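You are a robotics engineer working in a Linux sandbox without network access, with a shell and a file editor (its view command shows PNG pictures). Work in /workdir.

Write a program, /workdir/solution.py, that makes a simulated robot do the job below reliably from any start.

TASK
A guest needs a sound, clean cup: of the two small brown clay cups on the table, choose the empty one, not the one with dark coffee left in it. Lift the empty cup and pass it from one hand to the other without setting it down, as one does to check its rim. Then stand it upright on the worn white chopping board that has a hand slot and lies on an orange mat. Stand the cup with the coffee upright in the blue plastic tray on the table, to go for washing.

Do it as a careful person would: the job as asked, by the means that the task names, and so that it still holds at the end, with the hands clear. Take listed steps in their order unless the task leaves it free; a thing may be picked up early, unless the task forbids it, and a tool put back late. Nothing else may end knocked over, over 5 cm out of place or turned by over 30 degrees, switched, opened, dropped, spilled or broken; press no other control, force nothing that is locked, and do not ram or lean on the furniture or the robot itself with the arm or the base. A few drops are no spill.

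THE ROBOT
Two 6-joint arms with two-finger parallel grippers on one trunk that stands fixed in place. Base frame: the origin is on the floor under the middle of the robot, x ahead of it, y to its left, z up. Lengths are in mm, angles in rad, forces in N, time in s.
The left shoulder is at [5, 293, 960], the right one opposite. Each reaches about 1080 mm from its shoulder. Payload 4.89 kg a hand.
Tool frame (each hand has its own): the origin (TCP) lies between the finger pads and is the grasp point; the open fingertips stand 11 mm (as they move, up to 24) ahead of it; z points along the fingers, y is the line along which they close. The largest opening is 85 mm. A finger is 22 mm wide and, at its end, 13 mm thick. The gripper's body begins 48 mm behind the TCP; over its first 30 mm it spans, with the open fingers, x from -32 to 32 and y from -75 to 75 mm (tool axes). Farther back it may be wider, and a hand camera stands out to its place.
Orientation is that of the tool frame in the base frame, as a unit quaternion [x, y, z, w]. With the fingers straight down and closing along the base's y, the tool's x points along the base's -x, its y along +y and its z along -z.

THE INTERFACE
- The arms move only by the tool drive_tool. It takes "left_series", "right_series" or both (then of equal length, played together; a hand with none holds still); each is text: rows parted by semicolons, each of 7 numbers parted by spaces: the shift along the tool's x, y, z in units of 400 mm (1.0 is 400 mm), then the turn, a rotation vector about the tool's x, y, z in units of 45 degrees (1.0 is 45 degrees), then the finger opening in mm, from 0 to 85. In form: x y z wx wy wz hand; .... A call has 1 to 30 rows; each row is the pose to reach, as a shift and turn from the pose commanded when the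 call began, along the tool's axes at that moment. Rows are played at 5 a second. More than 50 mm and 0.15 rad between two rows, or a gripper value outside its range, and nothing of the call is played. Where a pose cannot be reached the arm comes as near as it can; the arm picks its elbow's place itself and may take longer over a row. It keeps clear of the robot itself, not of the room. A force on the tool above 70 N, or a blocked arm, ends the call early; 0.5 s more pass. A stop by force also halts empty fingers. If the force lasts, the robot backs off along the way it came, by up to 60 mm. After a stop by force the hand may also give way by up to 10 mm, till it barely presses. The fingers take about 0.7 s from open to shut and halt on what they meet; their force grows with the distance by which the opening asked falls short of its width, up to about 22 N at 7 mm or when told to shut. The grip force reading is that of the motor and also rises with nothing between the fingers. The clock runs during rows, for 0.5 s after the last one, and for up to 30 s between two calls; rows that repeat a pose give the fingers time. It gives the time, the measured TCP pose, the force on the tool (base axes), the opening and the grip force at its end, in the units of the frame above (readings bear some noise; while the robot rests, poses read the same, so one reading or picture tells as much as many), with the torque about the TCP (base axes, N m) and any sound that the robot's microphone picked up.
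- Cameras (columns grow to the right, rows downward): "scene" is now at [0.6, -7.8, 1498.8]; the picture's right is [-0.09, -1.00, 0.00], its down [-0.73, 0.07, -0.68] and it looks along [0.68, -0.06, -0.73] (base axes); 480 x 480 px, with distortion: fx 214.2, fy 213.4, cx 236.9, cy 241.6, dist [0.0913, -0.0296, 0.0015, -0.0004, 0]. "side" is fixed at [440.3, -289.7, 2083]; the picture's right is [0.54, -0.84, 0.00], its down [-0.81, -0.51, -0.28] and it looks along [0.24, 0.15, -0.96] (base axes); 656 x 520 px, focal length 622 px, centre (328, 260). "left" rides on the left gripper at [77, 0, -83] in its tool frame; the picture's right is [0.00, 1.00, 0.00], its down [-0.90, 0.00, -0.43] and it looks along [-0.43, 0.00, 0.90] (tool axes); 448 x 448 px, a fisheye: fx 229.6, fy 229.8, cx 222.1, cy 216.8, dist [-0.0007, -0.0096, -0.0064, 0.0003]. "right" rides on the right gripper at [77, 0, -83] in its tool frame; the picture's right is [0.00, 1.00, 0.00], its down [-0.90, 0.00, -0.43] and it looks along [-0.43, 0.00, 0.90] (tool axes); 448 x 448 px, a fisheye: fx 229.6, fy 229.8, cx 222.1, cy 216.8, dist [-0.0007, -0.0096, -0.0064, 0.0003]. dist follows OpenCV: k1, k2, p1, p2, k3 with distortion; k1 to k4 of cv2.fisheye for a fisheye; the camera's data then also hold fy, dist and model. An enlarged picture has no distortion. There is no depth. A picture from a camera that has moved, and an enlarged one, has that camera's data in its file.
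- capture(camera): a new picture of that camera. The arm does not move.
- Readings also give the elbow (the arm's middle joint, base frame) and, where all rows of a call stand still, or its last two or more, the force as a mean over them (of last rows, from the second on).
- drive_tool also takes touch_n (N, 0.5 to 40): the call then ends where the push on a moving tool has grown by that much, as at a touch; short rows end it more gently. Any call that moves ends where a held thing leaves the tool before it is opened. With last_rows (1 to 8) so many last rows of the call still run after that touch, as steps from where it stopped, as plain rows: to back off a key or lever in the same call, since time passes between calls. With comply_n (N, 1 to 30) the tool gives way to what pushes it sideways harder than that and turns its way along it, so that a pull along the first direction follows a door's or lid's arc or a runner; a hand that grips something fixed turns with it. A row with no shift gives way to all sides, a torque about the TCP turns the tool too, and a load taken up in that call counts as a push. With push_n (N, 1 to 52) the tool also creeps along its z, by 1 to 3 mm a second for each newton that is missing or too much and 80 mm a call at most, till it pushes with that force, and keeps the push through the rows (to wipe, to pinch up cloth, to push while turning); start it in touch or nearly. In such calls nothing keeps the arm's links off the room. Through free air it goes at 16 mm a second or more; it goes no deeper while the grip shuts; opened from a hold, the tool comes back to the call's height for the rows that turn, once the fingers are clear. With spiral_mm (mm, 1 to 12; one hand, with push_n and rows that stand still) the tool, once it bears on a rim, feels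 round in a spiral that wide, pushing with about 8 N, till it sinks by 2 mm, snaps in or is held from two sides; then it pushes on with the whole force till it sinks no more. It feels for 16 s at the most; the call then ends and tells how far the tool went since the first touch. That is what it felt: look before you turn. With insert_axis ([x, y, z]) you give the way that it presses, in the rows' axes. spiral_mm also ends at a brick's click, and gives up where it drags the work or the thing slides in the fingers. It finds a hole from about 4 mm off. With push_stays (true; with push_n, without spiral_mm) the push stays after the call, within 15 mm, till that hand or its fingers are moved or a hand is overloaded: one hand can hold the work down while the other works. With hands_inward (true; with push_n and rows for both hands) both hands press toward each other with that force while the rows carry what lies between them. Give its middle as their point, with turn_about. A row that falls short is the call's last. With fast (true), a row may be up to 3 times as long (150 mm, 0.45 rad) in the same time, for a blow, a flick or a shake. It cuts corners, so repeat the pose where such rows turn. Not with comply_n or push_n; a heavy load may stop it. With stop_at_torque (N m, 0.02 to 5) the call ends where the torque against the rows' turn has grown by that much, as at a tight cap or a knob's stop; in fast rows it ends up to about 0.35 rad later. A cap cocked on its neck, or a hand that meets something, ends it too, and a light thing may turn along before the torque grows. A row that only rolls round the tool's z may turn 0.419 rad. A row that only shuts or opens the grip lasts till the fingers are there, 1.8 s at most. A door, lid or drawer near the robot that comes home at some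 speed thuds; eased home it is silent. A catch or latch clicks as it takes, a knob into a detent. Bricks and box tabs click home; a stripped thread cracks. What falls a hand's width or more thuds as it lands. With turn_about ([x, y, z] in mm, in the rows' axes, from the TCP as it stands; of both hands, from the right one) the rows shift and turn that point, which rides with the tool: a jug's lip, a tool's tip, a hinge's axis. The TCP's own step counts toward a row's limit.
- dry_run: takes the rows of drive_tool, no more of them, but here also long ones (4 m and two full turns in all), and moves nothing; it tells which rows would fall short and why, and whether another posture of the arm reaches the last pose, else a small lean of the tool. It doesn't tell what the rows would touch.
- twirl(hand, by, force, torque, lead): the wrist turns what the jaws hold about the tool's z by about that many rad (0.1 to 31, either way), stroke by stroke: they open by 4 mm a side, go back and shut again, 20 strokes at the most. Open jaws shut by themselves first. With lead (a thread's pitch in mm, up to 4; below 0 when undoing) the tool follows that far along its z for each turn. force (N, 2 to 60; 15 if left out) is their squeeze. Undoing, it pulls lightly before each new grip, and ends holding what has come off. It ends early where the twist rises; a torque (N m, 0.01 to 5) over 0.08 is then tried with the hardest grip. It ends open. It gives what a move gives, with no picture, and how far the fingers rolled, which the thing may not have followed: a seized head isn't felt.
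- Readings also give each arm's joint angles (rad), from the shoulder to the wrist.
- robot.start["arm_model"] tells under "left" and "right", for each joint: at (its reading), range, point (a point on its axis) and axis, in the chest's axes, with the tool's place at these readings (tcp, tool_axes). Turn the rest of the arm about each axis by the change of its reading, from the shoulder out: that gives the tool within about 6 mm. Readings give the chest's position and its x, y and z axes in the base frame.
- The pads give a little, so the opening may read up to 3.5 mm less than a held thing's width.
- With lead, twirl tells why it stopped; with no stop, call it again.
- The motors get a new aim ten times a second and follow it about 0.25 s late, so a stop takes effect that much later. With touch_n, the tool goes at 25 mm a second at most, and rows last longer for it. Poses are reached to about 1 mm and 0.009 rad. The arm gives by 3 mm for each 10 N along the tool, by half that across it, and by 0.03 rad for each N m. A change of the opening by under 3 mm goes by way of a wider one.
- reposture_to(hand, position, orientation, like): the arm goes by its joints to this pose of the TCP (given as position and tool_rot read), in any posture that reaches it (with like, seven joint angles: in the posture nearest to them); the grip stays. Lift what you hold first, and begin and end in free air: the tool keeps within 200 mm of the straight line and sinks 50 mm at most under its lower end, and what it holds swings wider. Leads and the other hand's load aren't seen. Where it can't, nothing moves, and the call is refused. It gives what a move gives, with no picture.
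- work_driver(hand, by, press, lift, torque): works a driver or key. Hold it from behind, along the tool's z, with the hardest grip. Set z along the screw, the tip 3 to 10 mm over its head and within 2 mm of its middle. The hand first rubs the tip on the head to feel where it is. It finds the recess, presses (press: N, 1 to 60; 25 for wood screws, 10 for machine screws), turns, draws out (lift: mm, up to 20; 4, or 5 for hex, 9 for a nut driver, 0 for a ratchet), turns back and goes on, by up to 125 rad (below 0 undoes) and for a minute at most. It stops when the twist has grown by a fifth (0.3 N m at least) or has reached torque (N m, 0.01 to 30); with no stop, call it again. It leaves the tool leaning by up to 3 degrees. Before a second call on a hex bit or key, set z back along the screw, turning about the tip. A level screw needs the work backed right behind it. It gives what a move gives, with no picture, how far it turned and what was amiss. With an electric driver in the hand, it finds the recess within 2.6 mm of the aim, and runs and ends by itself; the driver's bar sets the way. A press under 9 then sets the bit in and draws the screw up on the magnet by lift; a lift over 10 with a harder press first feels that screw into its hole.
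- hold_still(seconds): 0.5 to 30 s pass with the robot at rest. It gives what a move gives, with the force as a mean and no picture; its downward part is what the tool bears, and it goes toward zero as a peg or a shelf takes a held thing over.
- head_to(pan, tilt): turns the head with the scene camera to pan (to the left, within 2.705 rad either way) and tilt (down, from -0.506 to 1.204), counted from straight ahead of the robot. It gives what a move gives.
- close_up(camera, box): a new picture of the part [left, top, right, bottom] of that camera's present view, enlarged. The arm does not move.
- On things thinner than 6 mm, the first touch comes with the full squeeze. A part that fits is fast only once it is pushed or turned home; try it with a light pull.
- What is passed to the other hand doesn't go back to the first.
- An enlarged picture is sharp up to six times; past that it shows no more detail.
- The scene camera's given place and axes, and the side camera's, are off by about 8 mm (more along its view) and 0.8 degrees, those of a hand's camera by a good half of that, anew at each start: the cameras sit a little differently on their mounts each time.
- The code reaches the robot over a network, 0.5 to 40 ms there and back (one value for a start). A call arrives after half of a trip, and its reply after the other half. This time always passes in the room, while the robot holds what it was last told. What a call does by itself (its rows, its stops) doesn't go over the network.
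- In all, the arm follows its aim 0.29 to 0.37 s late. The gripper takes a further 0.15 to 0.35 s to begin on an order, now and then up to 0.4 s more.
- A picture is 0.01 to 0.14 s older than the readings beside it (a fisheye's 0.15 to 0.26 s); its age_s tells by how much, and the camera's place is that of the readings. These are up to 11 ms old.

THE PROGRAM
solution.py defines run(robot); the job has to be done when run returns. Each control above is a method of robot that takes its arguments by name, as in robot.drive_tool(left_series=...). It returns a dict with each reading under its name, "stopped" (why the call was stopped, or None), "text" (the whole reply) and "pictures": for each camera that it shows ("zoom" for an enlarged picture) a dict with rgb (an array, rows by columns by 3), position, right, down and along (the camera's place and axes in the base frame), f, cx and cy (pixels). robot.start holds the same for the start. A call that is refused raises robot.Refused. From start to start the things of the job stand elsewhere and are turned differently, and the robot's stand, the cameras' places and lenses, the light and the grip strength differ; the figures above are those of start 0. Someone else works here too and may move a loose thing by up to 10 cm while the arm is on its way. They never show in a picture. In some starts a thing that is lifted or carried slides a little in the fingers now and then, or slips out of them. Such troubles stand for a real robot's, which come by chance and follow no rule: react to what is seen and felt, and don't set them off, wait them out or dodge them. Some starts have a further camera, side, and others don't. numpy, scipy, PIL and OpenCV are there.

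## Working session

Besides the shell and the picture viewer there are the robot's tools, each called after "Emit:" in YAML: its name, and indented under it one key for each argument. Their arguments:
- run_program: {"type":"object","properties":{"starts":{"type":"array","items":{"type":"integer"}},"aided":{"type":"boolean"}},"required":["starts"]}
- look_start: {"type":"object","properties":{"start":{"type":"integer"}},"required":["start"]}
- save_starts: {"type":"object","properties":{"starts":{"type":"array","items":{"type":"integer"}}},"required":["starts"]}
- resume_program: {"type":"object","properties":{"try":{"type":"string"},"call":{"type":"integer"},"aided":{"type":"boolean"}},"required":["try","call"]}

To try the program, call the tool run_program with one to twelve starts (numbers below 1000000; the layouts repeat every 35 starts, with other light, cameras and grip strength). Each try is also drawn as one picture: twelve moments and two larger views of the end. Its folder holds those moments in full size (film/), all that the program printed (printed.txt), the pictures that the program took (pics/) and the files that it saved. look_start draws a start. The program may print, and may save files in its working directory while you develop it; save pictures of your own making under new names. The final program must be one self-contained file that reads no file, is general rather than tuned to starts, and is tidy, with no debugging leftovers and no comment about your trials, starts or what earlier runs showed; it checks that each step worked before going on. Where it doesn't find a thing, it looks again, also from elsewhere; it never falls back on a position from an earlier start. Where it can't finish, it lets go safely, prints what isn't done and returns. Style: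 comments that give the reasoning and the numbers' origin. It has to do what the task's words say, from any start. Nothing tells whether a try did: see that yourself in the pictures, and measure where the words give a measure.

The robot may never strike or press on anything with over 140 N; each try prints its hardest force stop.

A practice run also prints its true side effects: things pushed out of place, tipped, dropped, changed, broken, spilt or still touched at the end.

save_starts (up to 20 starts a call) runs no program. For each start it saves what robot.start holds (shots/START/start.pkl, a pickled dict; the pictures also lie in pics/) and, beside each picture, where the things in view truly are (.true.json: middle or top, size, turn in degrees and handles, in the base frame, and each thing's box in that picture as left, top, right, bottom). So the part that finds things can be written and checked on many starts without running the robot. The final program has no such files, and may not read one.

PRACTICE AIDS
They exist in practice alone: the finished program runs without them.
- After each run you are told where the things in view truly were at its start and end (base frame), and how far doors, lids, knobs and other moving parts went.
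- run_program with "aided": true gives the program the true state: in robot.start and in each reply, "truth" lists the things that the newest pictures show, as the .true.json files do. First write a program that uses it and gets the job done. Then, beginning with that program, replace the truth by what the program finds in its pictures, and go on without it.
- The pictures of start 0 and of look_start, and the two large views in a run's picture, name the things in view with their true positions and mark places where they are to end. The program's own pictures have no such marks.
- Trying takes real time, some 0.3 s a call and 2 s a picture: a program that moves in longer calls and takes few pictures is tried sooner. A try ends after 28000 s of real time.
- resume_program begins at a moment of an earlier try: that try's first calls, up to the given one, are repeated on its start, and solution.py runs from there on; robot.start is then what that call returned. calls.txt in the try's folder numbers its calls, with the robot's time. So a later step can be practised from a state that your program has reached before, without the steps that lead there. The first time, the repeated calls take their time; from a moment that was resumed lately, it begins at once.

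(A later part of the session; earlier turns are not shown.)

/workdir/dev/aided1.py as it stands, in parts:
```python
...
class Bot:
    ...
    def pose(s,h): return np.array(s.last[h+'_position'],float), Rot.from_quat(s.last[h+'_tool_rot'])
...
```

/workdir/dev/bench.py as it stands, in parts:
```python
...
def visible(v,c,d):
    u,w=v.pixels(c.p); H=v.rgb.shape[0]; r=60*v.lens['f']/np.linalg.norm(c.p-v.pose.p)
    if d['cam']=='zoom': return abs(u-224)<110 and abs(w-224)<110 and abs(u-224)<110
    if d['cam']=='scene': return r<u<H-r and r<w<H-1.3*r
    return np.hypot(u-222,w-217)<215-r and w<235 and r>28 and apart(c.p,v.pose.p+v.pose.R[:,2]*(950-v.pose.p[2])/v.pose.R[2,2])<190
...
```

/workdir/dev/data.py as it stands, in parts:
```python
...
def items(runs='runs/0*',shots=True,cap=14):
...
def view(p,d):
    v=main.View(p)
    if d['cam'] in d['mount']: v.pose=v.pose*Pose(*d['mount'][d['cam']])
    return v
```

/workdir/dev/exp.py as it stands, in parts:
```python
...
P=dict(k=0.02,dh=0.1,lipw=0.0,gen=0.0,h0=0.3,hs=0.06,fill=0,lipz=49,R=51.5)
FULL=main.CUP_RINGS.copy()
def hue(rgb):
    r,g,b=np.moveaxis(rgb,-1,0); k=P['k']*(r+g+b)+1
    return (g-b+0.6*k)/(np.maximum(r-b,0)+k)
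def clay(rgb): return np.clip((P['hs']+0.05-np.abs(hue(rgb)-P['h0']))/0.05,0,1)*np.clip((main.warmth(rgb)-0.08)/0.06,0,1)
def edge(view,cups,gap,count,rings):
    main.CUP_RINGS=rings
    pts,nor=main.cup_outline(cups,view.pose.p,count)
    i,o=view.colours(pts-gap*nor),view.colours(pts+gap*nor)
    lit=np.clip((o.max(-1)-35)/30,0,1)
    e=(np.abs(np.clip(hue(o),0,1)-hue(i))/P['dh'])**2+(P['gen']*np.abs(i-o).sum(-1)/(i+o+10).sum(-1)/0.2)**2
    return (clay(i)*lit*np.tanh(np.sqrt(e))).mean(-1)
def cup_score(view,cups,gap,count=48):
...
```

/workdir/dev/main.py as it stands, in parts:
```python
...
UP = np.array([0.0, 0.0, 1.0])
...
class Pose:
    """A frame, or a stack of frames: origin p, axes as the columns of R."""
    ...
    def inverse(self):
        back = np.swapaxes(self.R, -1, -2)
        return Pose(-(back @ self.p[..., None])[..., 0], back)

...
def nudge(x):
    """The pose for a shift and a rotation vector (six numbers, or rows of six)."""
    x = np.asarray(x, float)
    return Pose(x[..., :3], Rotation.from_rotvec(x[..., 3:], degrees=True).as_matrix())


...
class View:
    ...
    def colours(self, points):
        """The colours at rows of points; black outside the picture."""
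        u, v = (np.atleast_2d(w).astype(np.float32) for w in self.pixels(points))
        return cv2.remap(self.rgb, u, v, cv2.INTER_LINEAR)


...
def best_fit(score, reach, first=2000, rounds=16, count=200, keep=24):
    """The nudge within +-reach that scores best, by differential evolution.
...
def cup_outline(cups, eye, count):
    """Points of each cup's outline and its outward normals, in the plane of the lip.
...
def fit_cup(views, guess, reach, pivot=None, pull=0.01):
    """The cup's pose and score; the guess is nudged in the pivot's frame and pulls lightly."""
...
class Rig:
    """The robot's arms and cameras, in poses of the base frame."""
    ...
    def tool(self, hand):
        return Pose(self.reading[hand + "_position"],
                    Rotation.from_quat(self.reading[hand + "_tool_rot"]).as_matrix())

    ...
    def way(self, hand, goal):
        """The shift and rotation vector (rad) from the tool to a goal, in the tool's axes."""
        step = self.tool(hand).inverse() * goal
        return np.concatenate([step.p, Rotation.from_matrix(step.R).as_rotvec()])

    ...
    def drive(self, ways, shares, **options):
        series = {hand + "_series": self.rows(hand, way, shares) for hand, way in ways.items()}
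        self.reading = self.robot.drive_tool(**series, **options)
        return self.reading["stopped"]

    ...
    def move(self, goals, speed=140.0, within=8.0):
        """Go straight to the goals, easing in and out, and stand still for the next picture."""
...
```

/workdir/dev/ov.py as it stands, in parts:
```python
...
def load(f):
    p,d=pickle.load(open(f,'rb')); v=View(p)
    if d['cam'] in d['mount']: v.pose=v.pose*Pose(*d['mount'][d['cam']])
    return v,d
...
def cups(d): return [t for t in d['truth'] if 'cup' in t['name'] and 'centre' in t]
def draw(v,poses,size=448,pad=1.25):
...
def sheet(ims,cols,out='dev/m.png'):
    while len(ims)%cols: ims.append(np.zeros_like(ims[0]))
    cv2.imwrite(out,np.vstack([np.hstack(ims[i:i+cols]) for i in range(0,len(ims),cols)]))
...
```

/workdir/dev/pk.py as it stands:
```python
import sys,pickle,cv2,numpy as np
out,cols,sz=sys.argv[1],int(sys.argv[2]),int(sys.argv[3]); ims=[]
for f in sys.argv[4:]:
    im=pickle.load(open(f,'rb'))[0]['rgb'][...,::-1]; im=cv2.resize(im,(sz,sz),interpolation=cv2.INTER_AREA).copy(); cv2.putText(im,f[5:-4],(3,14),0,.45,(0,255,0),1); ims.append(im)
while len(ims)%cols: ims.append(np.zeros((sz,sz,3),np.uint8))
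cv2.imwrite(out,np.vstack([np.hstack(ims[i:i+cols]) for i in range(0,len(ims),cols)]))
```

```bash
cd /workdir && python3 - <<'EOF'
s=open('dev/exp.py').read()
s=s.replace("""    return (clay(i)*lit*np.tanh(np.sqrt(e))).mean(-1)""","""    e=np.sqrt(e)
    if P['tan']:
        t=np.cross(nor,cups.R[...,None,:,2]); a,b=view.colours(pts-gap*t),view.colours(pts+gap*t)
        e=e*np.clip(1-P['tan']*np.abs(a-b).sum(-1)/(np.abs(i-o).sum(-1)+10),0,1)
    return (clay(i)*lit*np.tanh(e)).mean(-1)""").replace("fill=0,","fill=0,tan=0,")
open('dev/exp.py','w').write(s)
EOF
cat > dev/t8.py <<'EOF'
import exp; from bench import *
exp.P.update(gen=1,lipw=0.5,tan=1)
def one(it):
    n,p,d=it; v=view(p,d); out=[]
    if d['cam'] not in d['mount'] or d['held']: return out
    for t in cups(d):
        T=Pose(np.array(t['centre'])+23*UP)
        if not visible(v,T,d) or np.linalg.norm(T.p-v.pose.p)>260: continue
        c,q=main.fit_cup([v],T,[12,12,12,1e-3,0,0],pull=0); e=c.p-T.p; r=T.p-v.pose.p; dist=np.linalg.norm(r)
        out.append((n[:11].strip('/p')+d['cam'],[*e,*(e@v.pose.R),e@r/dist,dist,q]))
    return out
with mp.Pool(2) as P: R=sum(P.map(one,I,4),[])
np.set_printoptions(precision=1)
for k in sorted({r[0] for r in R}):
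    a=np.array([r[1] for r in R if r[0]==k]); print(f'{k:18s}',len(a),'base',a[:,:3].mean(0),'cam',a[:,3:6].mean(0),a[:,3:6].std(0),'range %.1f dist %.0f q %.2f'%tuple(a[:,6:].mean(0)))
EOF
python3 dev/t8.py; python3 dev/exp.py gen=1,lipw=0.5,tan=1 2>&1 | sed 's/np.float[0-9]*//g; s/array//g; s/009_start//g'
```

```text
008_start1left     1 base [-4.3  1.3  0.5] cam [ 1.5 -3.9 -1.5] [0. 0. 0.] range -1.8 dist 187 q 0.91
008_start1right    6 base [ 1.8  0.6 -5.4] cam [-0.4 -2.   5.5] [2.2 0.4 2.2] range 5.4 dist 205 q 0.75
009_start10left    1 base [-2.2  2.4  0.9] cam [ 2.1 -1.7 -2. ] [0. 0. 0.] range -2.4 dist 187 q 0.89
009_start10right   7 base [ 1.2  1.7 -4.2] cam [-0.  -2.8  3.6] [2.4 1.2 4.9] range 3.5 dist 205 q 0.74
009_start11left    1 base [-1.5  0.6 -0.1] cam [ 0.7 -1.5 -0.3] [0. 0. 0.] range -0.5 dist 185 q 0.88
009_start11right   5 base [ 4.6  0.9 -6.3] cam [ 1.9 -3.5  6.7] [2.8 1.3 5.9] range 7.1 dist 207 q 0.71
009_start12left    1 base [-1.3  1.3 -1.6] cam [ 1.8 -1.4  0.9] [0. 0. 0.] range 0.4 dist 198 q 0.89
009_start12right   20 base [-0.4 -0.2 -1.8] cam [-1.1 -0.1  1.7] [1.8 1.1 3.4] range 1.4 dist 206 q 0.72
009_start7right    10 base [ 9.3  6.1 -9.9] cam [ 6.  -5.  12.6] [1.  1.  1.9] range 13.8 dist 200 q 0.63
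009_start8left     1 base [-4.6  2.5  1.7] cam [ 1.9 -4.1 -3. ] [0. 0. 0.] range -3.2 dist 192 q 0.89
009_start8right    4 base [ 0.8  3.1 -3.5] cam [ 0.3 -3.8  2.3] [1.5 0.3 2.9] range 2.4 dist 212 q 0.78
009_start9left     1 base [-2.7  1.1  0.7] cam [ 0.9 -2.5 -1.4] [0. 0. 0.] range -1.4 dist 192 q 0.89
009_start9right    5 base [ 2.3  1.3 -6.3] cam [ 0.2 -3.1  6.1] [3.  1.2 6.7] range 6.2 dist 224 q 0.75
== gen=1,lipw=0.5,tan=1
scene 159 true q [0.56 0.6  0.76] false q [0.3  0.55 0.56] err [-0.72  0.43] [15.07  8.08] miss ['9/p079_scene'] coffee gap 0.48936170212765956 0.5185185185185185
    low [('9/p006_scene', (0.56)), ('s9_scene', (0.58))] 
    high [('12/p006_scene', (0.56), ([ 899., -100.])), ('9/p072_scene', (0.56), ([895., -35.]))]
zoom 90 true q [0.32 0.58 0.69] false q [0.3  0.45 0.51] err [-1.18 -2.56] [16.6  6.8] miss [] coffee gap 0.11764705882352941 0.9782608695652174
    low [('7/p059_zoom', (0.32)), ('9/p022_zoom', (0.55))] 
    high [('9/p192_zoom', (0.51), ([882., -35.])), ('9/p017_zoom', (0.5), ([882., -35.]))]
hand 83 true q [0.53 0.57 0.74] false q [0.23 0.46 0.51] err [-3.2   0.33] [1.71 1.55] miss [] coffee gap 0.041666666666666664 1.0
    low [('9/p040_right', (0.53)), ('7/p043_right', (0.53))] 
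    high [('10/p078_right', (0.51), ([930.,  -9.])), ('008_start1/p081_right', (0.5), ([884., -37.]))]
```

```bash
cd /workdir && cat > dev/t9.py <<'EOF'
import exp; from bench import *
from scipy.optimize import minimize
exp.P.update(gen=1,lipw=0.5,tan=1)
S=[];cnt={}
for n,p,d in I:
    if d['cam']=='scene' or d['held'] or (d['cam']!='zoom' and d['cam'] not in d['mount']): continue
    v=view(p,d)
    for t in cups(d):
        T=Pose(np.array(t['centre'])+23*UP); key=(n[:11],d['cam']); 
        if not visible(v,T,d) or (d['cam']!='zoom' and np.linalg.norm(T.p-v.pose.p)>260) or cnt.get(key,0)>=5: continue
        cnt[key]=cnt.get(key,0)+1
        if d['cam']=='zoom':
            T,q=main.fit_cup([v],T,[55,35,0,0,0,0],pull=0)
            if q<0.45: continue
        S.append([v,T,d['cam']=='zoom',T,key])
print(len(S))
def rings(x):
    R,a,r1,r2,r3,zb=x
    return np.array([(R,0),(R-a*.29,a*.71),(R-a,a),(R-a*.29,-a*.71),(r1,-25),(r2,-40),(r3,zb)])
def sharp(v,c,gap):
    tot=0
    for rg in (exp.FULL,exp.FULL[:4]):
        main.CUP_RINGS=rg; pts,nor=main.cup_outline(c,v.pose.p,96)
        i,o=v.colours(pts-gap*nor),v.colours(pts+gap*nor)
        e=np.hypot(np.abs(np.clip(exp.hue(o),0,1)-exp.hue(i))/0.1,np.abs(i-o).sum(-1)/(i+o+10).sum(-1)/0.3)
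        tot=tot+(exp.clay(i)*np.clip((o.max(-1)-35)/30,0,1)*np.tanh(e/1.5)).mean(-1)
    return tot/2
x=np.array([51.4,3,41.5,36,31,-48.])
for it in range(4):
    exp.FULL=rings(x)
    for s in S:
        v,T,z=s[:3]; piv=Pose(T.p,Rotation.align_vectors([T.p-v.pose.p],[UP])[0].as_matrix()); loc=piv.inverse()*T
        reach=np.array([6,6,60,1.5,1.5,0] if z else [8,8,14,1,1,0.])
        s[3]=piv*nudge(best_fit(lambda y,co: sharp(v,piv*nudge(y)*loc,1.3+2*co),reach,first=300,count=80))*loc
    def f(y):
        exp.FULL=rings([51.4,*y]); return -np.mean([sharp(s[0],Pose(s[3].p[None],s[3].R[None]),1.3)[0] for s in S])
    r=minimize(f,x[1:],method='Nelder-Mead',options=dict(initial_simplex=np.vstack([x[1:],x[1:]-np.diag([.6,1.5,1.5,2,-1])]),maxfev=150)); x[1:]=r.x; print(x.round(1),r.fun,flush=True)
exp.FULL=main.CUP_RINGS=rings(x); import ov
E={}
for s in S:
    if not s[2]: E.setdefault(s[4],[]).append([*(s[3].p-s[1].p),*((s[3].p-s[1].p)@s[0].pose.R)])
for k,e in E.items(): print(k,np.mean(e,0).round(1))
Z=[s for s in S if s[2]][::7][:4]+[s for s in S if not s[2]][::8][:4]
sheet([draw(s[0],[s[3]],400) for s in Z],4)
EOF
python3 dev/t9.py
```

```text
75
[ 51.4   2.9 -82.8 -39.3 -67.5 -66.8] -0.6120004057884216
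[ 51.4   2.9 -82.7 -40.3 -67.4 -67.1] -0.6171495318412781
[ 51.4   2.9 -82.5 -40.7 -67.4 -67.2] -0.6161226630210876
[ 51.4   2.9 -82.5 -40.8 -67.3 -67.1] -0.6171502470970154
('008_start1/', 'right') [-3.6  1.4  1.8 -2.1 -1.2 -3.9]
('008_start1/', 'left') [-3.7  3.   3.9  2.2 -2.7 -5.1]
('009_start10', 'right') [-5.1  3.2  2.3 -2.9 -2.6 -5.7]
('009_start10', 'left') [-2.1  2.3  1.1  2.  -1.6 -2.1]
('009_start11', 'right') [-4.5  2.5  1.5 -2.7 -2.2 -4.7]
('009_start11', 'left') [-1.7  3.8  3.8  2.2 -1.  -5.1]
('009_start12', 'right') [-5.3  1.3  3.3 -3.  -0.6 -6. ]
('009_start12', 'left') [-1.7  4.8  3.8  3.3 -1.  -5.4]
('009_start7/', 'right') [-5.5  0.4  1.2 -1.9 -2.3 -4.8]
('009_start8/', 'right') [-5.3  3.   1.7 -2.3 -3.5 -5.7]
('009_start8/', 'left') [-3.5  3.3  3.6  1.9 -2.9 -4.9]
('009_start9/', 'right') [-5.6  3.1  2.1 -3.4 -2.7 -5.8]
('009_start9/', 'left') [-2.6  3.2  3.6  1.8 -2.  -4.8]
```

View /workdir/dev/m.png

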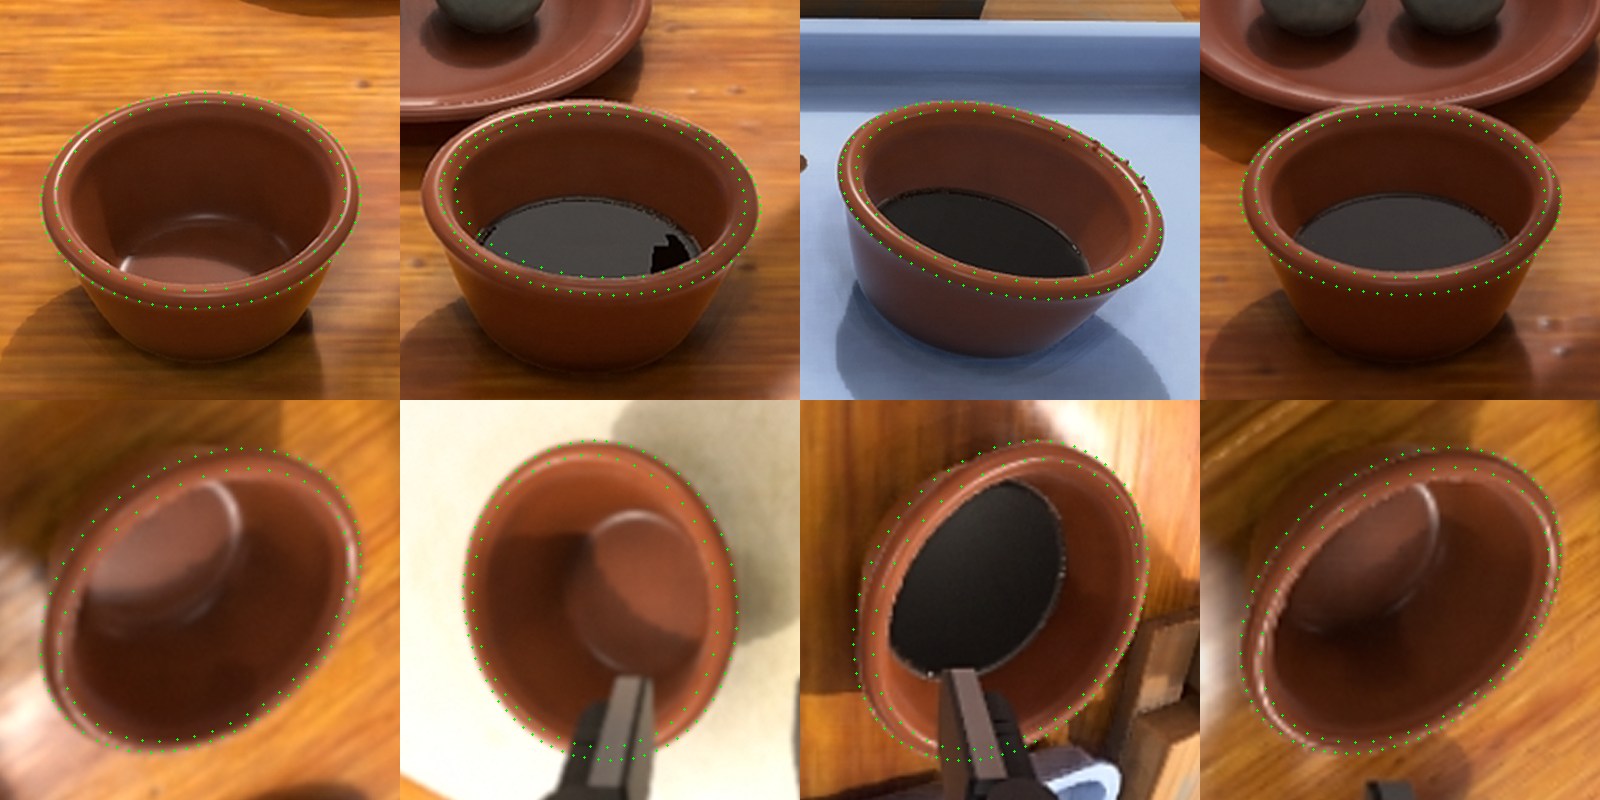

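```bash
cd /workdir && grep -n -B12 -A14 "held thing left" runs/009_start10/log.txt | cut -c1-190 | grep -v coffee\ [01]; ls runs/009_start10/p*pkl | tail -32 | xargs -n1 basename | tr '\n' ' '
```

```text
110-    #58 t88.1 r[728 -71 999] w32.2 F[-0.04, -0.13, -0.26] T[0.0, 0.05, -0.03] [723, 373, 937]t0 [798, -72, 926]t0   
111-  fit [794.5 -69.6 949. ] err [-3.5  2.4  0. ] tilt 0.0/0 q0.47
113-  fit [925.  -29.5 949. ] err [127.   42.5   0. ] tilt 0.0/0 q0.32
115-  fit [879.9 -94.6 949. ] err [ 81.9 -22.6   0. ] tilt 0.0/0 q0.14
117-> take right
118-    #60 t92.1 r[748 -70 950] w32.2 F[-0.3, -0.3, 0.3] T[0.0, -0.01, -0.01] [723, 373, 937]t0 [798, -72, 926]t0 touch  
119-    #61 t93.5 r[746 -70 951] w32.2 F[0.06, 0.15, 0.06] T[0.01, -0.01, 0.03] [723, 373, 937]t0 [798, -72, 926]t0   
120-    #62 t95.8 r[746 -70 952] w7.4 F[1.3, -0.67, 1.9] T[0.02, -0.08, -0.07] [723, 373, 937]t0 [796, -70, 927]t2   
121:    #63 t98.1 r[ 745  -70 1006] w0.0 F[0.27, -0.14, -0.05] T[0.0, -0.02, 0.0] [723, 373, 937]t0 [780, -71, 926]t0  stopped in row 8 (right hand): the held thing left the tool; the comman
122:!! pick a move was stopped (stopped in row 8 (right hand): the held thing left the tool; the commanded pose is now the measured one)
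123-> free_hands
124-> let_go right
125-    #64 t100.5 r[ 745  -70 1006] w31.9 F[0.09, 0.03, 0.26] T[-0.01, 0.03, 0.0] [723, 373, 937]t0 [780, -71, 926]t0   
126-    #65 t103.0 r[ 718  -70 1080] w31.9 F[-0.13, -0.03, 0.47] T[-0.02, -0.02, -0.03] [723, 373, 937]t0 [780, -71, 926]t0   
127-> survey
128-    #66 t107.8 l[ 540  540 1150] w31.6 F[0.24, 0.17, 0.16] T[0.0, -0.01, -0.02] r[ 541 -541 1148] w31.9 F[-0.06, -0.32, 0.13] T[-0.01, 0.0, 0.01] [723, 373, 937]t0 [780, -71, 926]t0   
129-    #67 t108.9  [723, 373, 937]t0 [780, -71, 926]t0   
130-  stand chopping board [722.3 374.  911. ] err [-1.7  1. ] q0.97
131-  stand tray [ 720.5 -440.4  920. ] err [ 20.5 -30.4] q0.69
132-  fit [722.9 369.6 960. ] err [-0.1 -3.4  0. ] tilt 0.0/0 q0.65
134-  fit [780.  -76.3 949. ] err [-0.  -5.3  0. ] tilt 0.0/0 q0.53
136-  fit [935.3 -52.2 949. ] err [155.3  18.8   0. ] tilt 0.0/0 q0.32
p039_scene.pkl p042_left.pkl p045_left.pkl p049_scene.pkl p050_zoom.pkl p051_zoom.pkl p052_zoom.pkl p053_zoom.pkl p054_zoom.pkl p057_right.pkl p059_right.pkl p068_scene.pkl p069_zoom.pkl p070_zoom.pkl p071_zoom.pkl p072_zoom.pkl p073_zoom.pkl p076_right.pkl p078_right.pkl p083_right.pkl p085_right.pkl p086_scene.pkl p088_right.pkl p089_scene.pkl p092_right.pkl p095_right.pkl p099_scene.pkl p100_zoom.pkl p101_zoom.pkl p102_zoom.pkl p103_zoom.pkl p104_zoom.pkl 
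```

```bash
cd /workdir && grep -n -B9 "slid to the" runs/009_start12/log.txt | cut -c1-150 | grep -v "coffee [01]\|^--" | head -24; grep "depth" runs/009_start12/log.txt | tail -9 | cut -c1-100; python3 dev/pk.py dev/m.png 4 448 runs/009_start10/p069_zoom.pkl runs/009_start10/p070_zoom.pkl runs/009_start10/p100_zoom.pkl runs/009_start10/p101_zoom.pkl
```

```text
116-> take right
117-    #59 t90.9 r[ 665 -121  950] w32.6 F[0.1, 0.0, 0.1] T[0.02, 0.02, 0.0] [669, 308, 937]t0 [714, -124, 926]t0 touch  
118-    #60 t92.4 r[ 663 -123  952] w32.6 F[-0.1, 0.09, 0.17] T[-0.01, 0.02, -0.01] [669, 308, 937]t0 [714, -124, 926]t0   
119-    #61 t94.9 r[ 663 -123  952] w5.3 F[0.44, -0.09, 0.49] T[0.02, 0.06, -0.01] [669, 308, 937]t0 [713, -123, 926]t0   
120-    #62 t97.2 r[ 663 -123 1007] w5.3 F[-0.01, 0.01, -2.89] T[0.0, 0.14, 0.03] [669, 308, 937]t0 [713, -123, 980]t0   
121-  fit [ 711.9 -123.3 1001.8] err [-1.6 -0.5 -1.2] tilt 1.3/0 q0.34
122-  fit [ 719.2 -128.7  987.8] err [ 10.5  -2.8 -14.6] tilt 13.1/0 q0.46
123-      depth -1.9 cup in tool [-5.3 46.1 37. ] axis in base [-10.8  -7.4  55.8]
124:!! pick the coffee cup has slid to the fingertips
163-> take right
164-    #81 t126.5 r[ 656 -126  950] w31.9 F[0.1, 0.3, 0.2] T[-0.02, 0.0, -0.01] [669, 308, 937]t0 [706, -127, 926]t0 touch  
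165-    #82 t128.0 r[ 656 -126  951] w31.9 F[-0.34, -0.06, -0.08] T[0.01, -0.04, 0.0] [669, 308, 937]t0 [706, -127, 926]t0   
166-    #83 t130.3 r[ 656 -127  951] w6.3 F[0.79, 0.0, 0.59] T[-0.01, 0.0, 0.0] [669, 308, 937]t0 [705, -127, 926]t0   
167-    #84 t132.6 r[ 656 -127 1006] w6.3 F[0.11, 0.16, -2.77] T[-0.02, 0.12, 0.01] [669, 308, 937]t0 [705, -127, 981]t0   
168-  fit [ 704.5 -126.1 1001.4] err [-0.9  0.7 -2.6] tilt 1.0/0 q0.35
169-  fit [ 708.9 -129.   992.2] err [  7.4  -3.1 -11.5] tilt 9.1/0 q0.46
170-      depth 4.6 cup in tool [-2.1 45.1 31.4] axis in base [-8.7  2.7 56.6]
171:!! pick the coffee cup has slid to the fingertips
210-> take right
211-    #103 t161.6 r[ 649 -125  951] w31.8 F[0.3, -0.5, 0.0] T[0.04, 0.03, 0.02] [669, 308, 937]t0 [699, -125, 926]t0 touch  
212-    #104 t163.0 r[ 649 -124  951] w31.8 F[0.04, 0.01, 0.29] T[0.0, -0.01, 0.01] [669, 308, 937]t0 [699, -125, 926]t0   
213-    #105 t165.3 r[ 649 -124  951] w6.3 F[0.78, -0.37, 0.86] T[0.04, -0.05, -0.03] [669, 308, 937]t0 [698, -124, 926]t0   
214-    #106 t167.6 r[ 650 -123 1006] w6.3 F[0.04, 0.43, -2.84] T[-0.02, 0.14, 0.02] [669, 308, 937]t0 [698, -123, 980]t0   
215-  fit [ 698.6 -122.5 1002.1] err [ 0.   0.3 -0.8] tilt 1.6/0 q0.30
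      depth -1.9 cup in tool [-5.3 46.1 37. ] axis in base [-10.8  -7.4  55.8]
      depth 4.6 cup in tool [-2.1 45.1 31.4] axis in base [-8.7  2.7 56.6]
      depth 3.8 cup in tool [-2.2 45.7 32.7] axis in base [-8.   3.6 56.6]
      depth 2.0 cup in tool [-2.2 45.  33.5] axis in base [-9.1  1.5 56.6]
      depth 3.7 cup in tool [-2.8 45.7 33.1] axis in base [-7.8  3.1 56.7]
      depth -0.0 cup in tool [-2.4 46.6 34.3] axis in base [-10.5   3.7  56.2]
      depth 6.5 cup in tool [-1.9 45.3 29.9] axis in base [-8.2  3.3 56.6]
      depth 2.8 cup in tool [-2.6 45.7 32.1] axis in base [-10.    4.   56.3]
      depth -0.6 cup in tool [-2.3 44.6 36.6] axis in base [-8.3  4.3 56.5]
```

View /workdir/dev/m.png

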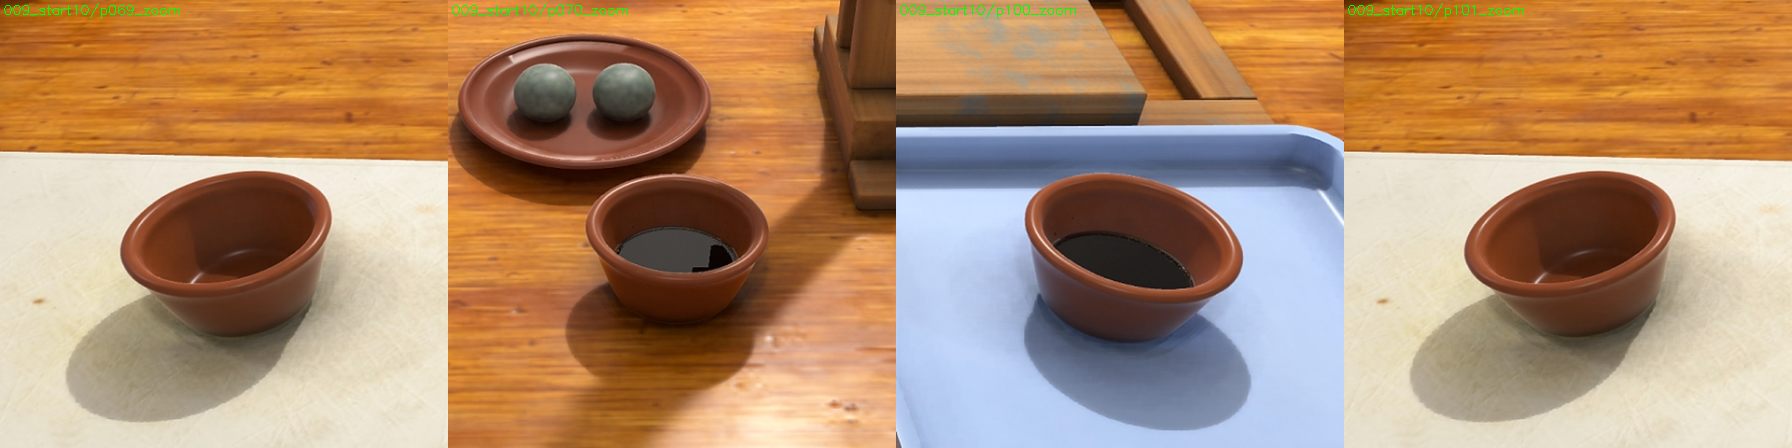

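```bash
cd /workdir && awk '/pick right coffee/{f=1} f' runs/009_start8/log.txt | grep -v "coffee [01]\|^  fit" | cut -c1-165 | head -50; python3 dev/pk.py dev/m.png 4 448 $(ls runs/009_start8/p*zoom.pkl | tail -5 | head -2) $(ls runs/009_start8/p*right.pkl | tail -2)
```

```text
> pick right coffee cup 0.0
  bearing -180
    #103 t140.8 r[ 492 -204 1055] w31.8 F[0.17, 0.09, 0.1] T[0.01, -0.02, -0.02] [690, 318, 937]t0 [583, -204, 926]t0   
    #105 t142.9 r[ 516 -198  998] w31.8 F[0.51, 0.25, -0.04] T[-0.01, 0.03, -0.02] [690, 318, 937]t0 [583, -204, 926]t0   
> take right
    #107 t146.8 r[ 531 -200  952] w31.8 F[-0.5, -0.4, 0.6] T[0.02, -0.01, 0.01] [690, 318, 937]t0 [583, -204, 926]t0 touch  
    #108 t148.3 r[ 533 -200  951] w31.8 F[-0.14, -0.03, -0.19] T[-0.01, 0.04, -0.05] [690, 318, 937]t0 [583, -204, 926]t0   
    #109 t150.9 r[ 533 -200  951] w7.3 F[0.59, -0.22, 0.86] T[0.08, -0.01, -0.03] [690, 318, 937]t0 [582, -201, 927]t2   
    #110 t153.2 r[ 531 -200 1004] w7.3 F[0.15, 0.07, -2.73] T[0.0, 0.14, -0.01] [690, 318, 937]t0 [580, -201, 979]t2   
      depth 24.8 cup in tool [-0.1 43.9 18.4] axis in base [ 0.3  0.1 57.3]
> deliver right coffee cup
    #112 t159.0 r[ 636 -603 1007] w6.5 F[-0.11, -0.05, -2.57] T[0.01, 0.14, 0.02] [690, 318, 937]t0 [686, -604, 981]t2   
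      depth 24.8 cup in tool [-0.1 43.9 18.4] axis in base [-0.3 -0.3 57.3]
  stand tray [ 631.7 -578.5  920. ] err [-3.3  6.5] q0.45
    #115 t161.8 r[ 584 -578 1006] w6.5 F[-0.74, 0.28, -3.05] T[0.05, 0.14, 0.01] [690, 318, 937]t0 [633, -580, 980]t2   
      depth 24.8 cup in tool [-0.1 43.9 18.4] axis in base [ 0.1  0.1 57.3]
  stand tray [ 651.  -581.3  920. ] err [16.   3.7] q0.41
> lower right
    #118 t165.3 r[ 583 -579  966] w6.5 F[0.2, 0.6, -2.4] T[-0.02, 0.16, 0.01] [690, 318, 937]t0 [632, -580, 940]t2 touch  
    #119 t167.4 r[ 583 -579  957] w6.5 F[-0.5, -0.3, -2.3] T[0.01, 0.08, 0.01] [690, 318, 937]t0 [632, -580, 931]t2 touch stopped in row 8 (right hand): the force on
      depth 18.7 cup in tool [ 2.4 43.8 22.6] axis in base [-2.4  2.2 57.2]
> let_go right
    #121 t170.2 r[ 583 -579  957] w32.4 F[-0.14, -0.05, -0.36] T[0.02, 0.01, 0.0] [690, 318, 937]t0 [632, -580, 930]t0   
    #122 t172.8 r[ 558 -580 1028] w32.4 F[0.0, 0.08, -0.06] T[0.03, 0.0, 0.0] [690, 318, 937]t0 [632, -580, 930]t0   
    #124 t178.0 r[ 538 -539 1149] w32.4 F[0.0, 0.46, -0.18] T[-0.01, 0.0, 0.0] [690, 318, 937]t0 [632, -580, 930]t0   
> survey
    #125 t179.5 l[ 540  540 1150] w32.3 F[0.01, -0.13, -0.09] T[0.03, 0.0, -0.01] r[ 540 -540 1150] w32.4 F[-0.05, 0.17, -0.09] T[0.03, 0.0, -0.01] [690, 318, 937]t0
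    #126 t180.8  [690, 318, 937]t0 [632, -580, 930]t0   
  stand chopping board [693.6 317.6 911. ] err [19.6 -5.4] q0.92
  stand tray [ 667.1 -573.6  920. ] err [32.1 11.4] q0.61
```

View /workdir/dev/m.png

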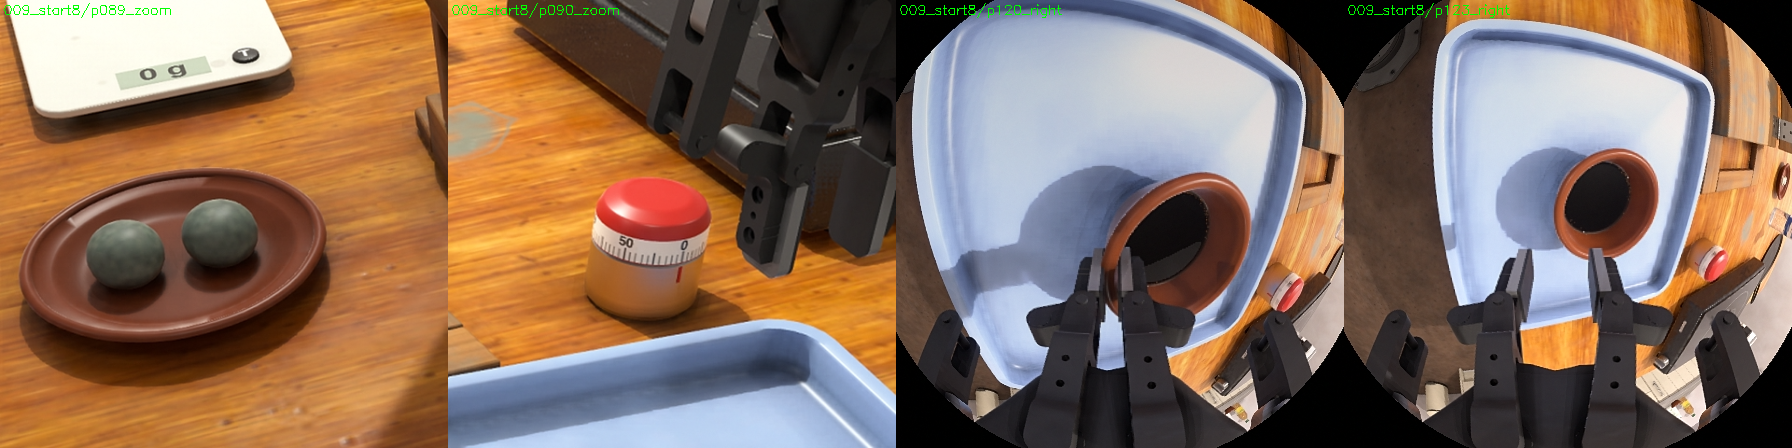

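```bash
cd /workdir && awk '/pick right coffee/{f=1} f' runs/009_start11/log.txt | grep -v "coffee [01]" | cut -c1-165 | sed -n 8,40p; python3 dev/pk.py dev/m.png 4 448 $(ls runs/009_start11/p*right.pkl | tail -4)
```

```text
  fit [ 750.5 -147.1  949. ] err [-0.5  1.9  0. ] tilt 0.0/0 q0.51
  fit [837.5 -30.5 949. ] err [ 86.5 118.5   0. ] tilt 0.0/0 q0.16
  fit [ 830.8 -180.6  949. ] err [ 79.8 -31.6   0. ] tilt 0.0/0 q0.20
> take right
    #63 t91.9 r[ 702 -147  952] w32.3 F[0.8, -0.3, -0.2] T[0.03, 0.01, 0.0] [729, 376, 937]t0 [751, -149, 926]t0 touch  
    #64 t93.3 r[ 701 -148  951] w32.3 F[0.02, -0.16, -0.2] T[0.04, -0.02, 0.0] [729, 376, 937]t0 [751, -149, 926]t0   
    #65 t95.7 r[ 701 -148  951] w7.0 F[-0.09, -0.26, 0.29] T[0.01, 0.06, -0.02] [729, 376, 937]t0 [750, -148, 926]t1   
    #66 t97.9 r[ 702 -147 1005] w7.0 F[-0.17, -0.17, -2.91] T[-0.01, 0.15, 0.01] [729, 376, 937]t0 [751, -147, 980]t1   
  fit [ 752.2 -146.8 1001.8] err [ 0.6 -0.4 -1.2] tilt 2.1/1 q0.50
  fit [ 754.1 -145.2  998.3] err [ 3.3 -0.3 -4.6] tilt 5.2/1 q0.53
      depth 25.1 cup in tool [ 1.  45.9 18.3] axis in base [-0.2  0.  57.3]
> deliver right coffee cup
    #68 t102.1 r[ 659 -406 1006] w6.8 F[0.02, -0.21, -3.29] T[-0.02, 0.14, 0.01] [729, 376, 937]t0 [711, -403, 974]t6   
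  fit [ 708.6 -404.3 1000.7] err [-3.1 -0.6  3.8] tilt 2.6/6 q0.43
  fit [ 710.7 -404.2  997. ] err [-0.6  1.1  0.1] tilt 5.7/6 q0.58
      depth 17.9 cup in tool [ 2.5 45.9 25.8] axis in base [ 0.7 -5.7 57. ]
  stand tray [ 697.2 -407.8  920. ] err [-2.8  6.2] q0.52
> lower right
    #71 t105.4 r[ 659 -406  974] w6.8 F[-0.3, 0.2, -3.9] T[0.0, 0.14, 0.03] [729, 376, 937]t0 [711, -406, 942]t2 touch  
    #72 t107.5 r[ 658 -406  962] w6.8 F[0.0, -0.6, -1.7] T[0.0, 0.18, -0.02] [729, 376, 937]t0 [710, -406, 931]t2 touch stopped in row 8 (right hand): the force on t
  fit [ 710.4 -404.6  953.2] err [ 0.6  1.3 -0.8] tilt 0.5/2 q0.49
  fit [ 714.6 -406.6  944. ] err [ 7.6 -3.1 -9.6] tilt 10.0/2 q0.55
      depth 1.1 cup in tool [ 1.5 46.7 36.5] axis in base [-7.6  6.4 56.4]
> let_go right
    #74 t110.4 r[ 658 -406  962] w32.5 F[-0.11, 0.04, -0.35] T[0.0, -0.01, 0.02] [729, 376, 937]t0 [711, -406, 930]t0   
    #75 t112.8 r[ 632 -398 1034] w32.5 F[0.2, -0.33, 0.14] T[-0.02, -0.02, -0.01] [729, 376, 937]t0 [711, -406, 930]t0   
  fit [ 710.9 -404.3  953. ] err [-0.1  1.7  0. ] tilt 0.0/0 q0.68
  fit [ 755.2 -475.9  953. ] err [ 44.2 -69.9   0. ] tilt 0.0/0 q0.16
    #77 t117.9 r[ 540 -540 1150] w32.5 F[-0.25, -0.2, 0.0] T[0.02, 0.01, 0.02] [729, 376, 937]t0 [711, -406, 930]t0   
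> survey
    #78 t119.3 l[ 539  540 1150] w32.4 F[-0.09, 0.2, 0.13] T[0.04, 0.0, 0.01] r[ 539 -540 1151] w32.5 F[-0.04, 0.0, 0.04] T[0.0, -0.01, 0.0] [729, 376, 937]t0 [711, 
    #79 t120.3  [729, 376, 937]t0 [711, -406, 930]t0   
  stand chopping board [726.4 380.9 911. ] err [2.4 7.9] q0.96
```

View /workdir/dev/m.png

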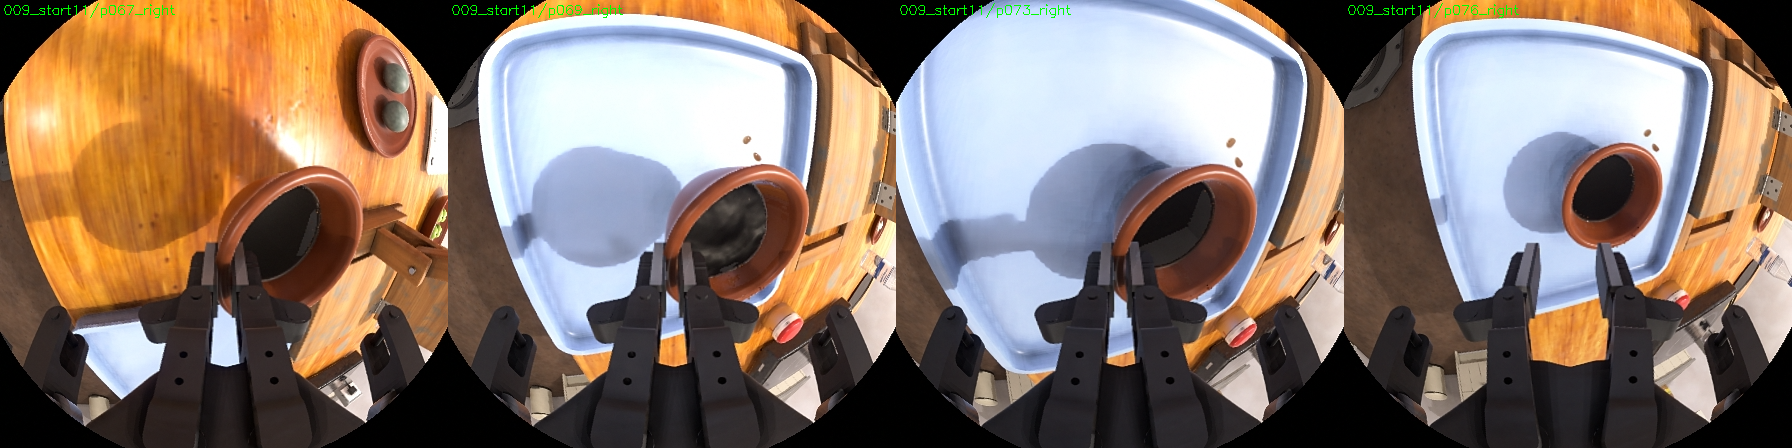

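```bash
cd /workdir && python3 - <<'EOF'
import pickle,glob
for f in sorted(glob.glob('runs/009_start11/p0[5-8]*.pkl')):
    p,d=pickle.load(open(f,'rb'))
    if 'zoom' in f: continue
    print(f[-14:],d['time'],[(t['centre'],t['size'],t.get('foot_top_z')) for t in d['truth'] if 'tray' in t['name']],d['right_joint angles'],d['right_elbow'])
p,d=pickle.load(open('runs/009_start11/p067_right.pkl','rb'))
for t in d['truth']: print({k:t[k] for k in t if k in('name','centre','size','yaw')})
EOF
ls runs/009_start11/film; sed -n 66,69p runs/009_start11/calls.txt | cut -c1-300
```

```text
p052_scene.pkl 79.0 [([700.0, -410.0, 914.0], [310.0, 290.0, 29.0], [900.0, 929.0])] [-0.518, -0.035, 0.0, 1.587, 1.55, 1.571, -0.52] [47.9, -405.0, 1386.0]
p060_right.pkl 85.8 [([700.0, -410.0, 914.0], [310.0, 290.0, 29.0], [900.0, 929.0])] [0.267, 0.253, 0.0, 1.637, 2.231, 1.663, 1.827] [160.9, -384.6, 1370.9]
p062_right.pkl 88.0 [([700.0, -410.0, 914.0], [310.0, 290.0, 29.0], [900.0, 929.0])] [0.246, 0.339, 0.0, 1.679, 2.36, 1.653, 1.799] [195.6, -377.9, 1364.1]
p067_right.pkl 97.9 [([700.0, -410.0, 914.0], [310.0, 290.0, 29.0], [900.0, 929.0])] [0.237, 0.374, 0.0, 1.604, 2.309, 1.651, 1.799] [209.4, -379.3, 1356.7]
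p069_right.pkl 102.1 [([700.0, -414.0, 914.0], [310.0, 290.0, 29.0], [900.0, 929.0])] [-0.234, 0.136, 0.0, 1.911, 2.381, 1.496, 1.354] [116.8, -425.9, 1383.6]
p070_scene.pkl 102.1 [([700.0, -414.0, 914.0], [310.0, 290.0, 29.0], [900.0, 929.0])] [-0.234, 0.136, 0.0, 1.911, 2.381, 1.496, 1.354] [116.8, -425.9, 1383.6]
p073_right.pkl 107.5 [([700.0, -414.0, 914.0], [310.0, 290.0, 29.0], [900.0, 929.0])] [-0.19, 0.197, 0.0, 1.983, 2.545, 1.599, 1.363] [144.0, -427.3, 1375.8]
p076_right.pkl 112.8 [([700.0, -414.0, 914.0], [310.0, 290.0, 29.0], [900.0, 929.0])] [-0.185, 0.049, 0.0, 1.944, 2.358, 1.6, 1.367] [83.6, -420.9, 1382.9]
p080_scene.pkl 120.3 [([700.0, -414.0, 914.0], [310.0, 290.0, 29.0], [900.0, 929.0])] [-0.522, -0.042, 0.0, 1.592, 1.555, 1.567, -0.522] [47.0, -403.6, 1383.5]
{'name': 'clay salsa cup', 'centre': [729.0, 376.0, 937.0], 'size': [104.0, 101.0, 52.0], 'yaw': 33.0}
{'name': 'worn chopping board', 'size': [280.0, 200.0], 'yaw': -93.0}
{'name': 'clay salsa cup', 'centre': [751.0, -147.0, 980.0], 'size': [104.0, 101.0, 52.0], 'yaw': 175.0}
{'name': 'plastic tray', 'centre': [700.0, -410.0, 914.0], 'size': [310.0, 290.0, 29.0], 'yaw': -90.0}
{'name': 'masa ball', 'centre': [970.0, -47.0, 924.0]}
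{'name': 'third table drawer', 'centre': [734.0, 60.0, 782.0]}
{'name': 'clay side plate', 'centre': [970.0, -20.0, 913.0], 'size': [170.0, 166.0, 27.0], 'yaw': -90.0}
{'name': 'tortilla press lever', 'centre': [970.0, -151.0, 1170.0]}
{'name': 'masa ball', 'centre': [970.0, 7.0, 924.0]}
{'name': 'non-slip mat', 'centre': [758.0, 488.0, 901.0], 'size': [290.0, 175.0, 2.0], 'yaw': -85.0}
{'name': 'tortilla press', 'centre': [970.0, -371.0, 967.0], 'size': [358.0, 220.0, 135.0], 'yaw': -90.0}
{'name': 'worn chopping board', 'centre': [724.0, 373.0, 906.0], 'size': [450.0, 270.0, 9.0], 'yaw': -93.0}
{'name': 'second table drawer', 'centre': [734.0, 635.0, 782.0]}
{'name': 'fourth table drawer', 'centre': [734.0, -515.0, 782.0]}
{'name': 'plum tomato', 'centre': [822.0, 784.0, 929.0]}
00_0s.png
01_7s.png
02_19s.png
03_32s.png
04_45s.png
05_58s.png
06_73s.png
07_79s.png
08_92s.png
09_103s.png
10_118s.png
11_122s.png
66 97.9 s drive_tool
67 97.9 s capture
68 102.1 s drive_tool
69 102.2 s capture
```

```bash
cd /workdir && cat dev/main.py > solution.py && cat >> solution.py <<'EOF'

def run(robot):
    rig = Rig(robot); rig.opening["right"] = 0.0
    t = rig.tool("right"); goal = Pose([659, -406, 1006], t.R)
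    def show():
        r = rig.reading
        print(r["time"], r["right_position"], r["right_grip_width"], r["right_force"], [(t["centre"], t.get("tilt")) for t in r.get("truth", []) if "cup" in t["name"] and t["centre"][1] < 0 or "tray" in t["name"]])
    show()
    rig.move({"right": goal}, 100.0)
    show()
EOF
```

```text
(no output)
```

Emit:
resume_program:
  try: "runs/009_start11"
  call: 67
  aided: true

```text
start 11: the program crashed; ended at 101 s after 1 calls; force stops 0; side effects: none; picture: runs/010_start11/film.png
truly, at the start (base frame, mm): clay salsa cup middle [712.0, -26.0, 926.0], turned 4.0 degrees; worn chopping board top [724.0, 373.0, 911.0], turned -93.0 degrees; clay salsa cup middle [751.0, -149.0, 926.0], turned 173.0 degrees; plastic tray middle [700.0, -410.0, 914.0], turned -90.0 degrees; worn chopping board middle [724.0, 373.0, 906.0], turned -93.0 degrees; third table drawer middle [734.0, 60.0, 782.0], slid to 0.0 (shut 0.0, open 330.0); non-slip mat middle [758.0, 488.0, 901.0], turned -85.0 degrees
truly, at the end (base frame, mm): clay salsa cup middle [730.0, 377.0, 937.0], turned 33.0 degrees; worn chopping board top [724.0, 373.0, 911.0], turned -93.0 degrees; clay salsa cup middle [685.0, -330.0, 930.0], turned -180.0 degrees; plastic tray middle [700.0, -429.0, 914.0], turned -92.0 degrees; fourth table drawer middle [734.0, -515.0, 782.0], slid to 0.0 (shut 0.0, open 330.0); tortilla press middle [970.0, -371.0, 967.0], turned -90.0 degrees; non-slip mat middle [758.0, 488.0, 901.0], turned -85.0 degrees; worn chopping board middle [724.0, 373.0, 906.0], turned -93.0 degrees; kitchen timer dial middle [910.0, -670.0, 948.0], turned to 0.0 degrees (shut 0.0, open 355.0); kitchen timer middle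 [910.0, -670.0, 917.0], turned -90.0 degrees; second table drawer middle [734.0, 635.0, 782.0], slid to 0.0 (shut 0.0, open 330.0); tortilla press lever middle [970.0, -151.0, 1170.0], turned to 112.0 degrees (shut -1.0, open 112.0); plum tomato middle [822.0, 784.0, 929.0]
truly, parts that move: third table drawer slides from 0 (shut) to 330 (open) mm: 0 at the start, 0 to 0 on the way, 0 at the end; fourth table drawer slides from 0 (shut) to 330 (open) mm: 0 at the start, 0 to 0 on the way, 0 at the end; second table drawer slides from 0 (shut) to 330 (open) mm: 0 at the start, 0 to 0 on the way, 0 at the end; kitchen timer dial turns from 0 (shut) to 355 (open) degrees: 0 at the start, 0 to 0 on the way, 0 at the end; tortilla press lever turns from -1 (shut) to 112 (open) degrees: 112 at the start, 112 to 112 on the way, 112 at the end
97.6 [702.8, -146.2, 1005.0] 7.1 [-0.2, -0.2, -2.0] [([752.0, -146.0, 980.0], 1), ([700.0, -410.0, 914.0], 0)]
Traceback (most recent call last):
  File "solution.py", line 757, in run
    rig.move({"right": goal}, 100.0)
    ~~~~~~~~^^^^^^^^^^^^^^^^^^^^^^^^
  File "solution.py", line 386, in move
    raise Setback(f"a move was stopped ({stopped})")
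<run_path>.Setback: a move was stopped (stopped in row 15 (right hand): the held thing left the tool; the commanded pose is now the measured one)
```

```bash
cd /workdir && ls runs/010_start11/film | tr '\n' ' '; cat dev/main.py > solution.py && cat >> solution.py <<'EOF'

def run(robot):
    rig = Rig(robot); rig.opening["right"] = 0.0
    t = rig.tool("right"); goal = Pose([659, -406, 1006], t.R)
    def show():
        r = rig.reading
        print(r["time"], r["right_position"], r["right_grip_width"], r["right_finger_force"], r["right_force"], [(t["centre"], t.get("tilt")) for t in r.get("truth", []) if "cup" in t["name"] and t["centre"][1] < 0 or "tray" in t["name"]], r["stopped"])
    show()
    for k in range(1, 9):
        s = rig.drive({"right": rig.way("right", Pose(t.p + (goal.p - t.p) * k / 8, t.R))}, [0.5, 1]); show()
        if s: break
EOF
```

```text
00_0s.png 01_13s.png 02_19s.png 03_32s.png 04_39s.png 05_50s.png 06_58s.png 07_68s.png 08_73s.png 09_86s.png 10_92s.png 11_101s.png 
```

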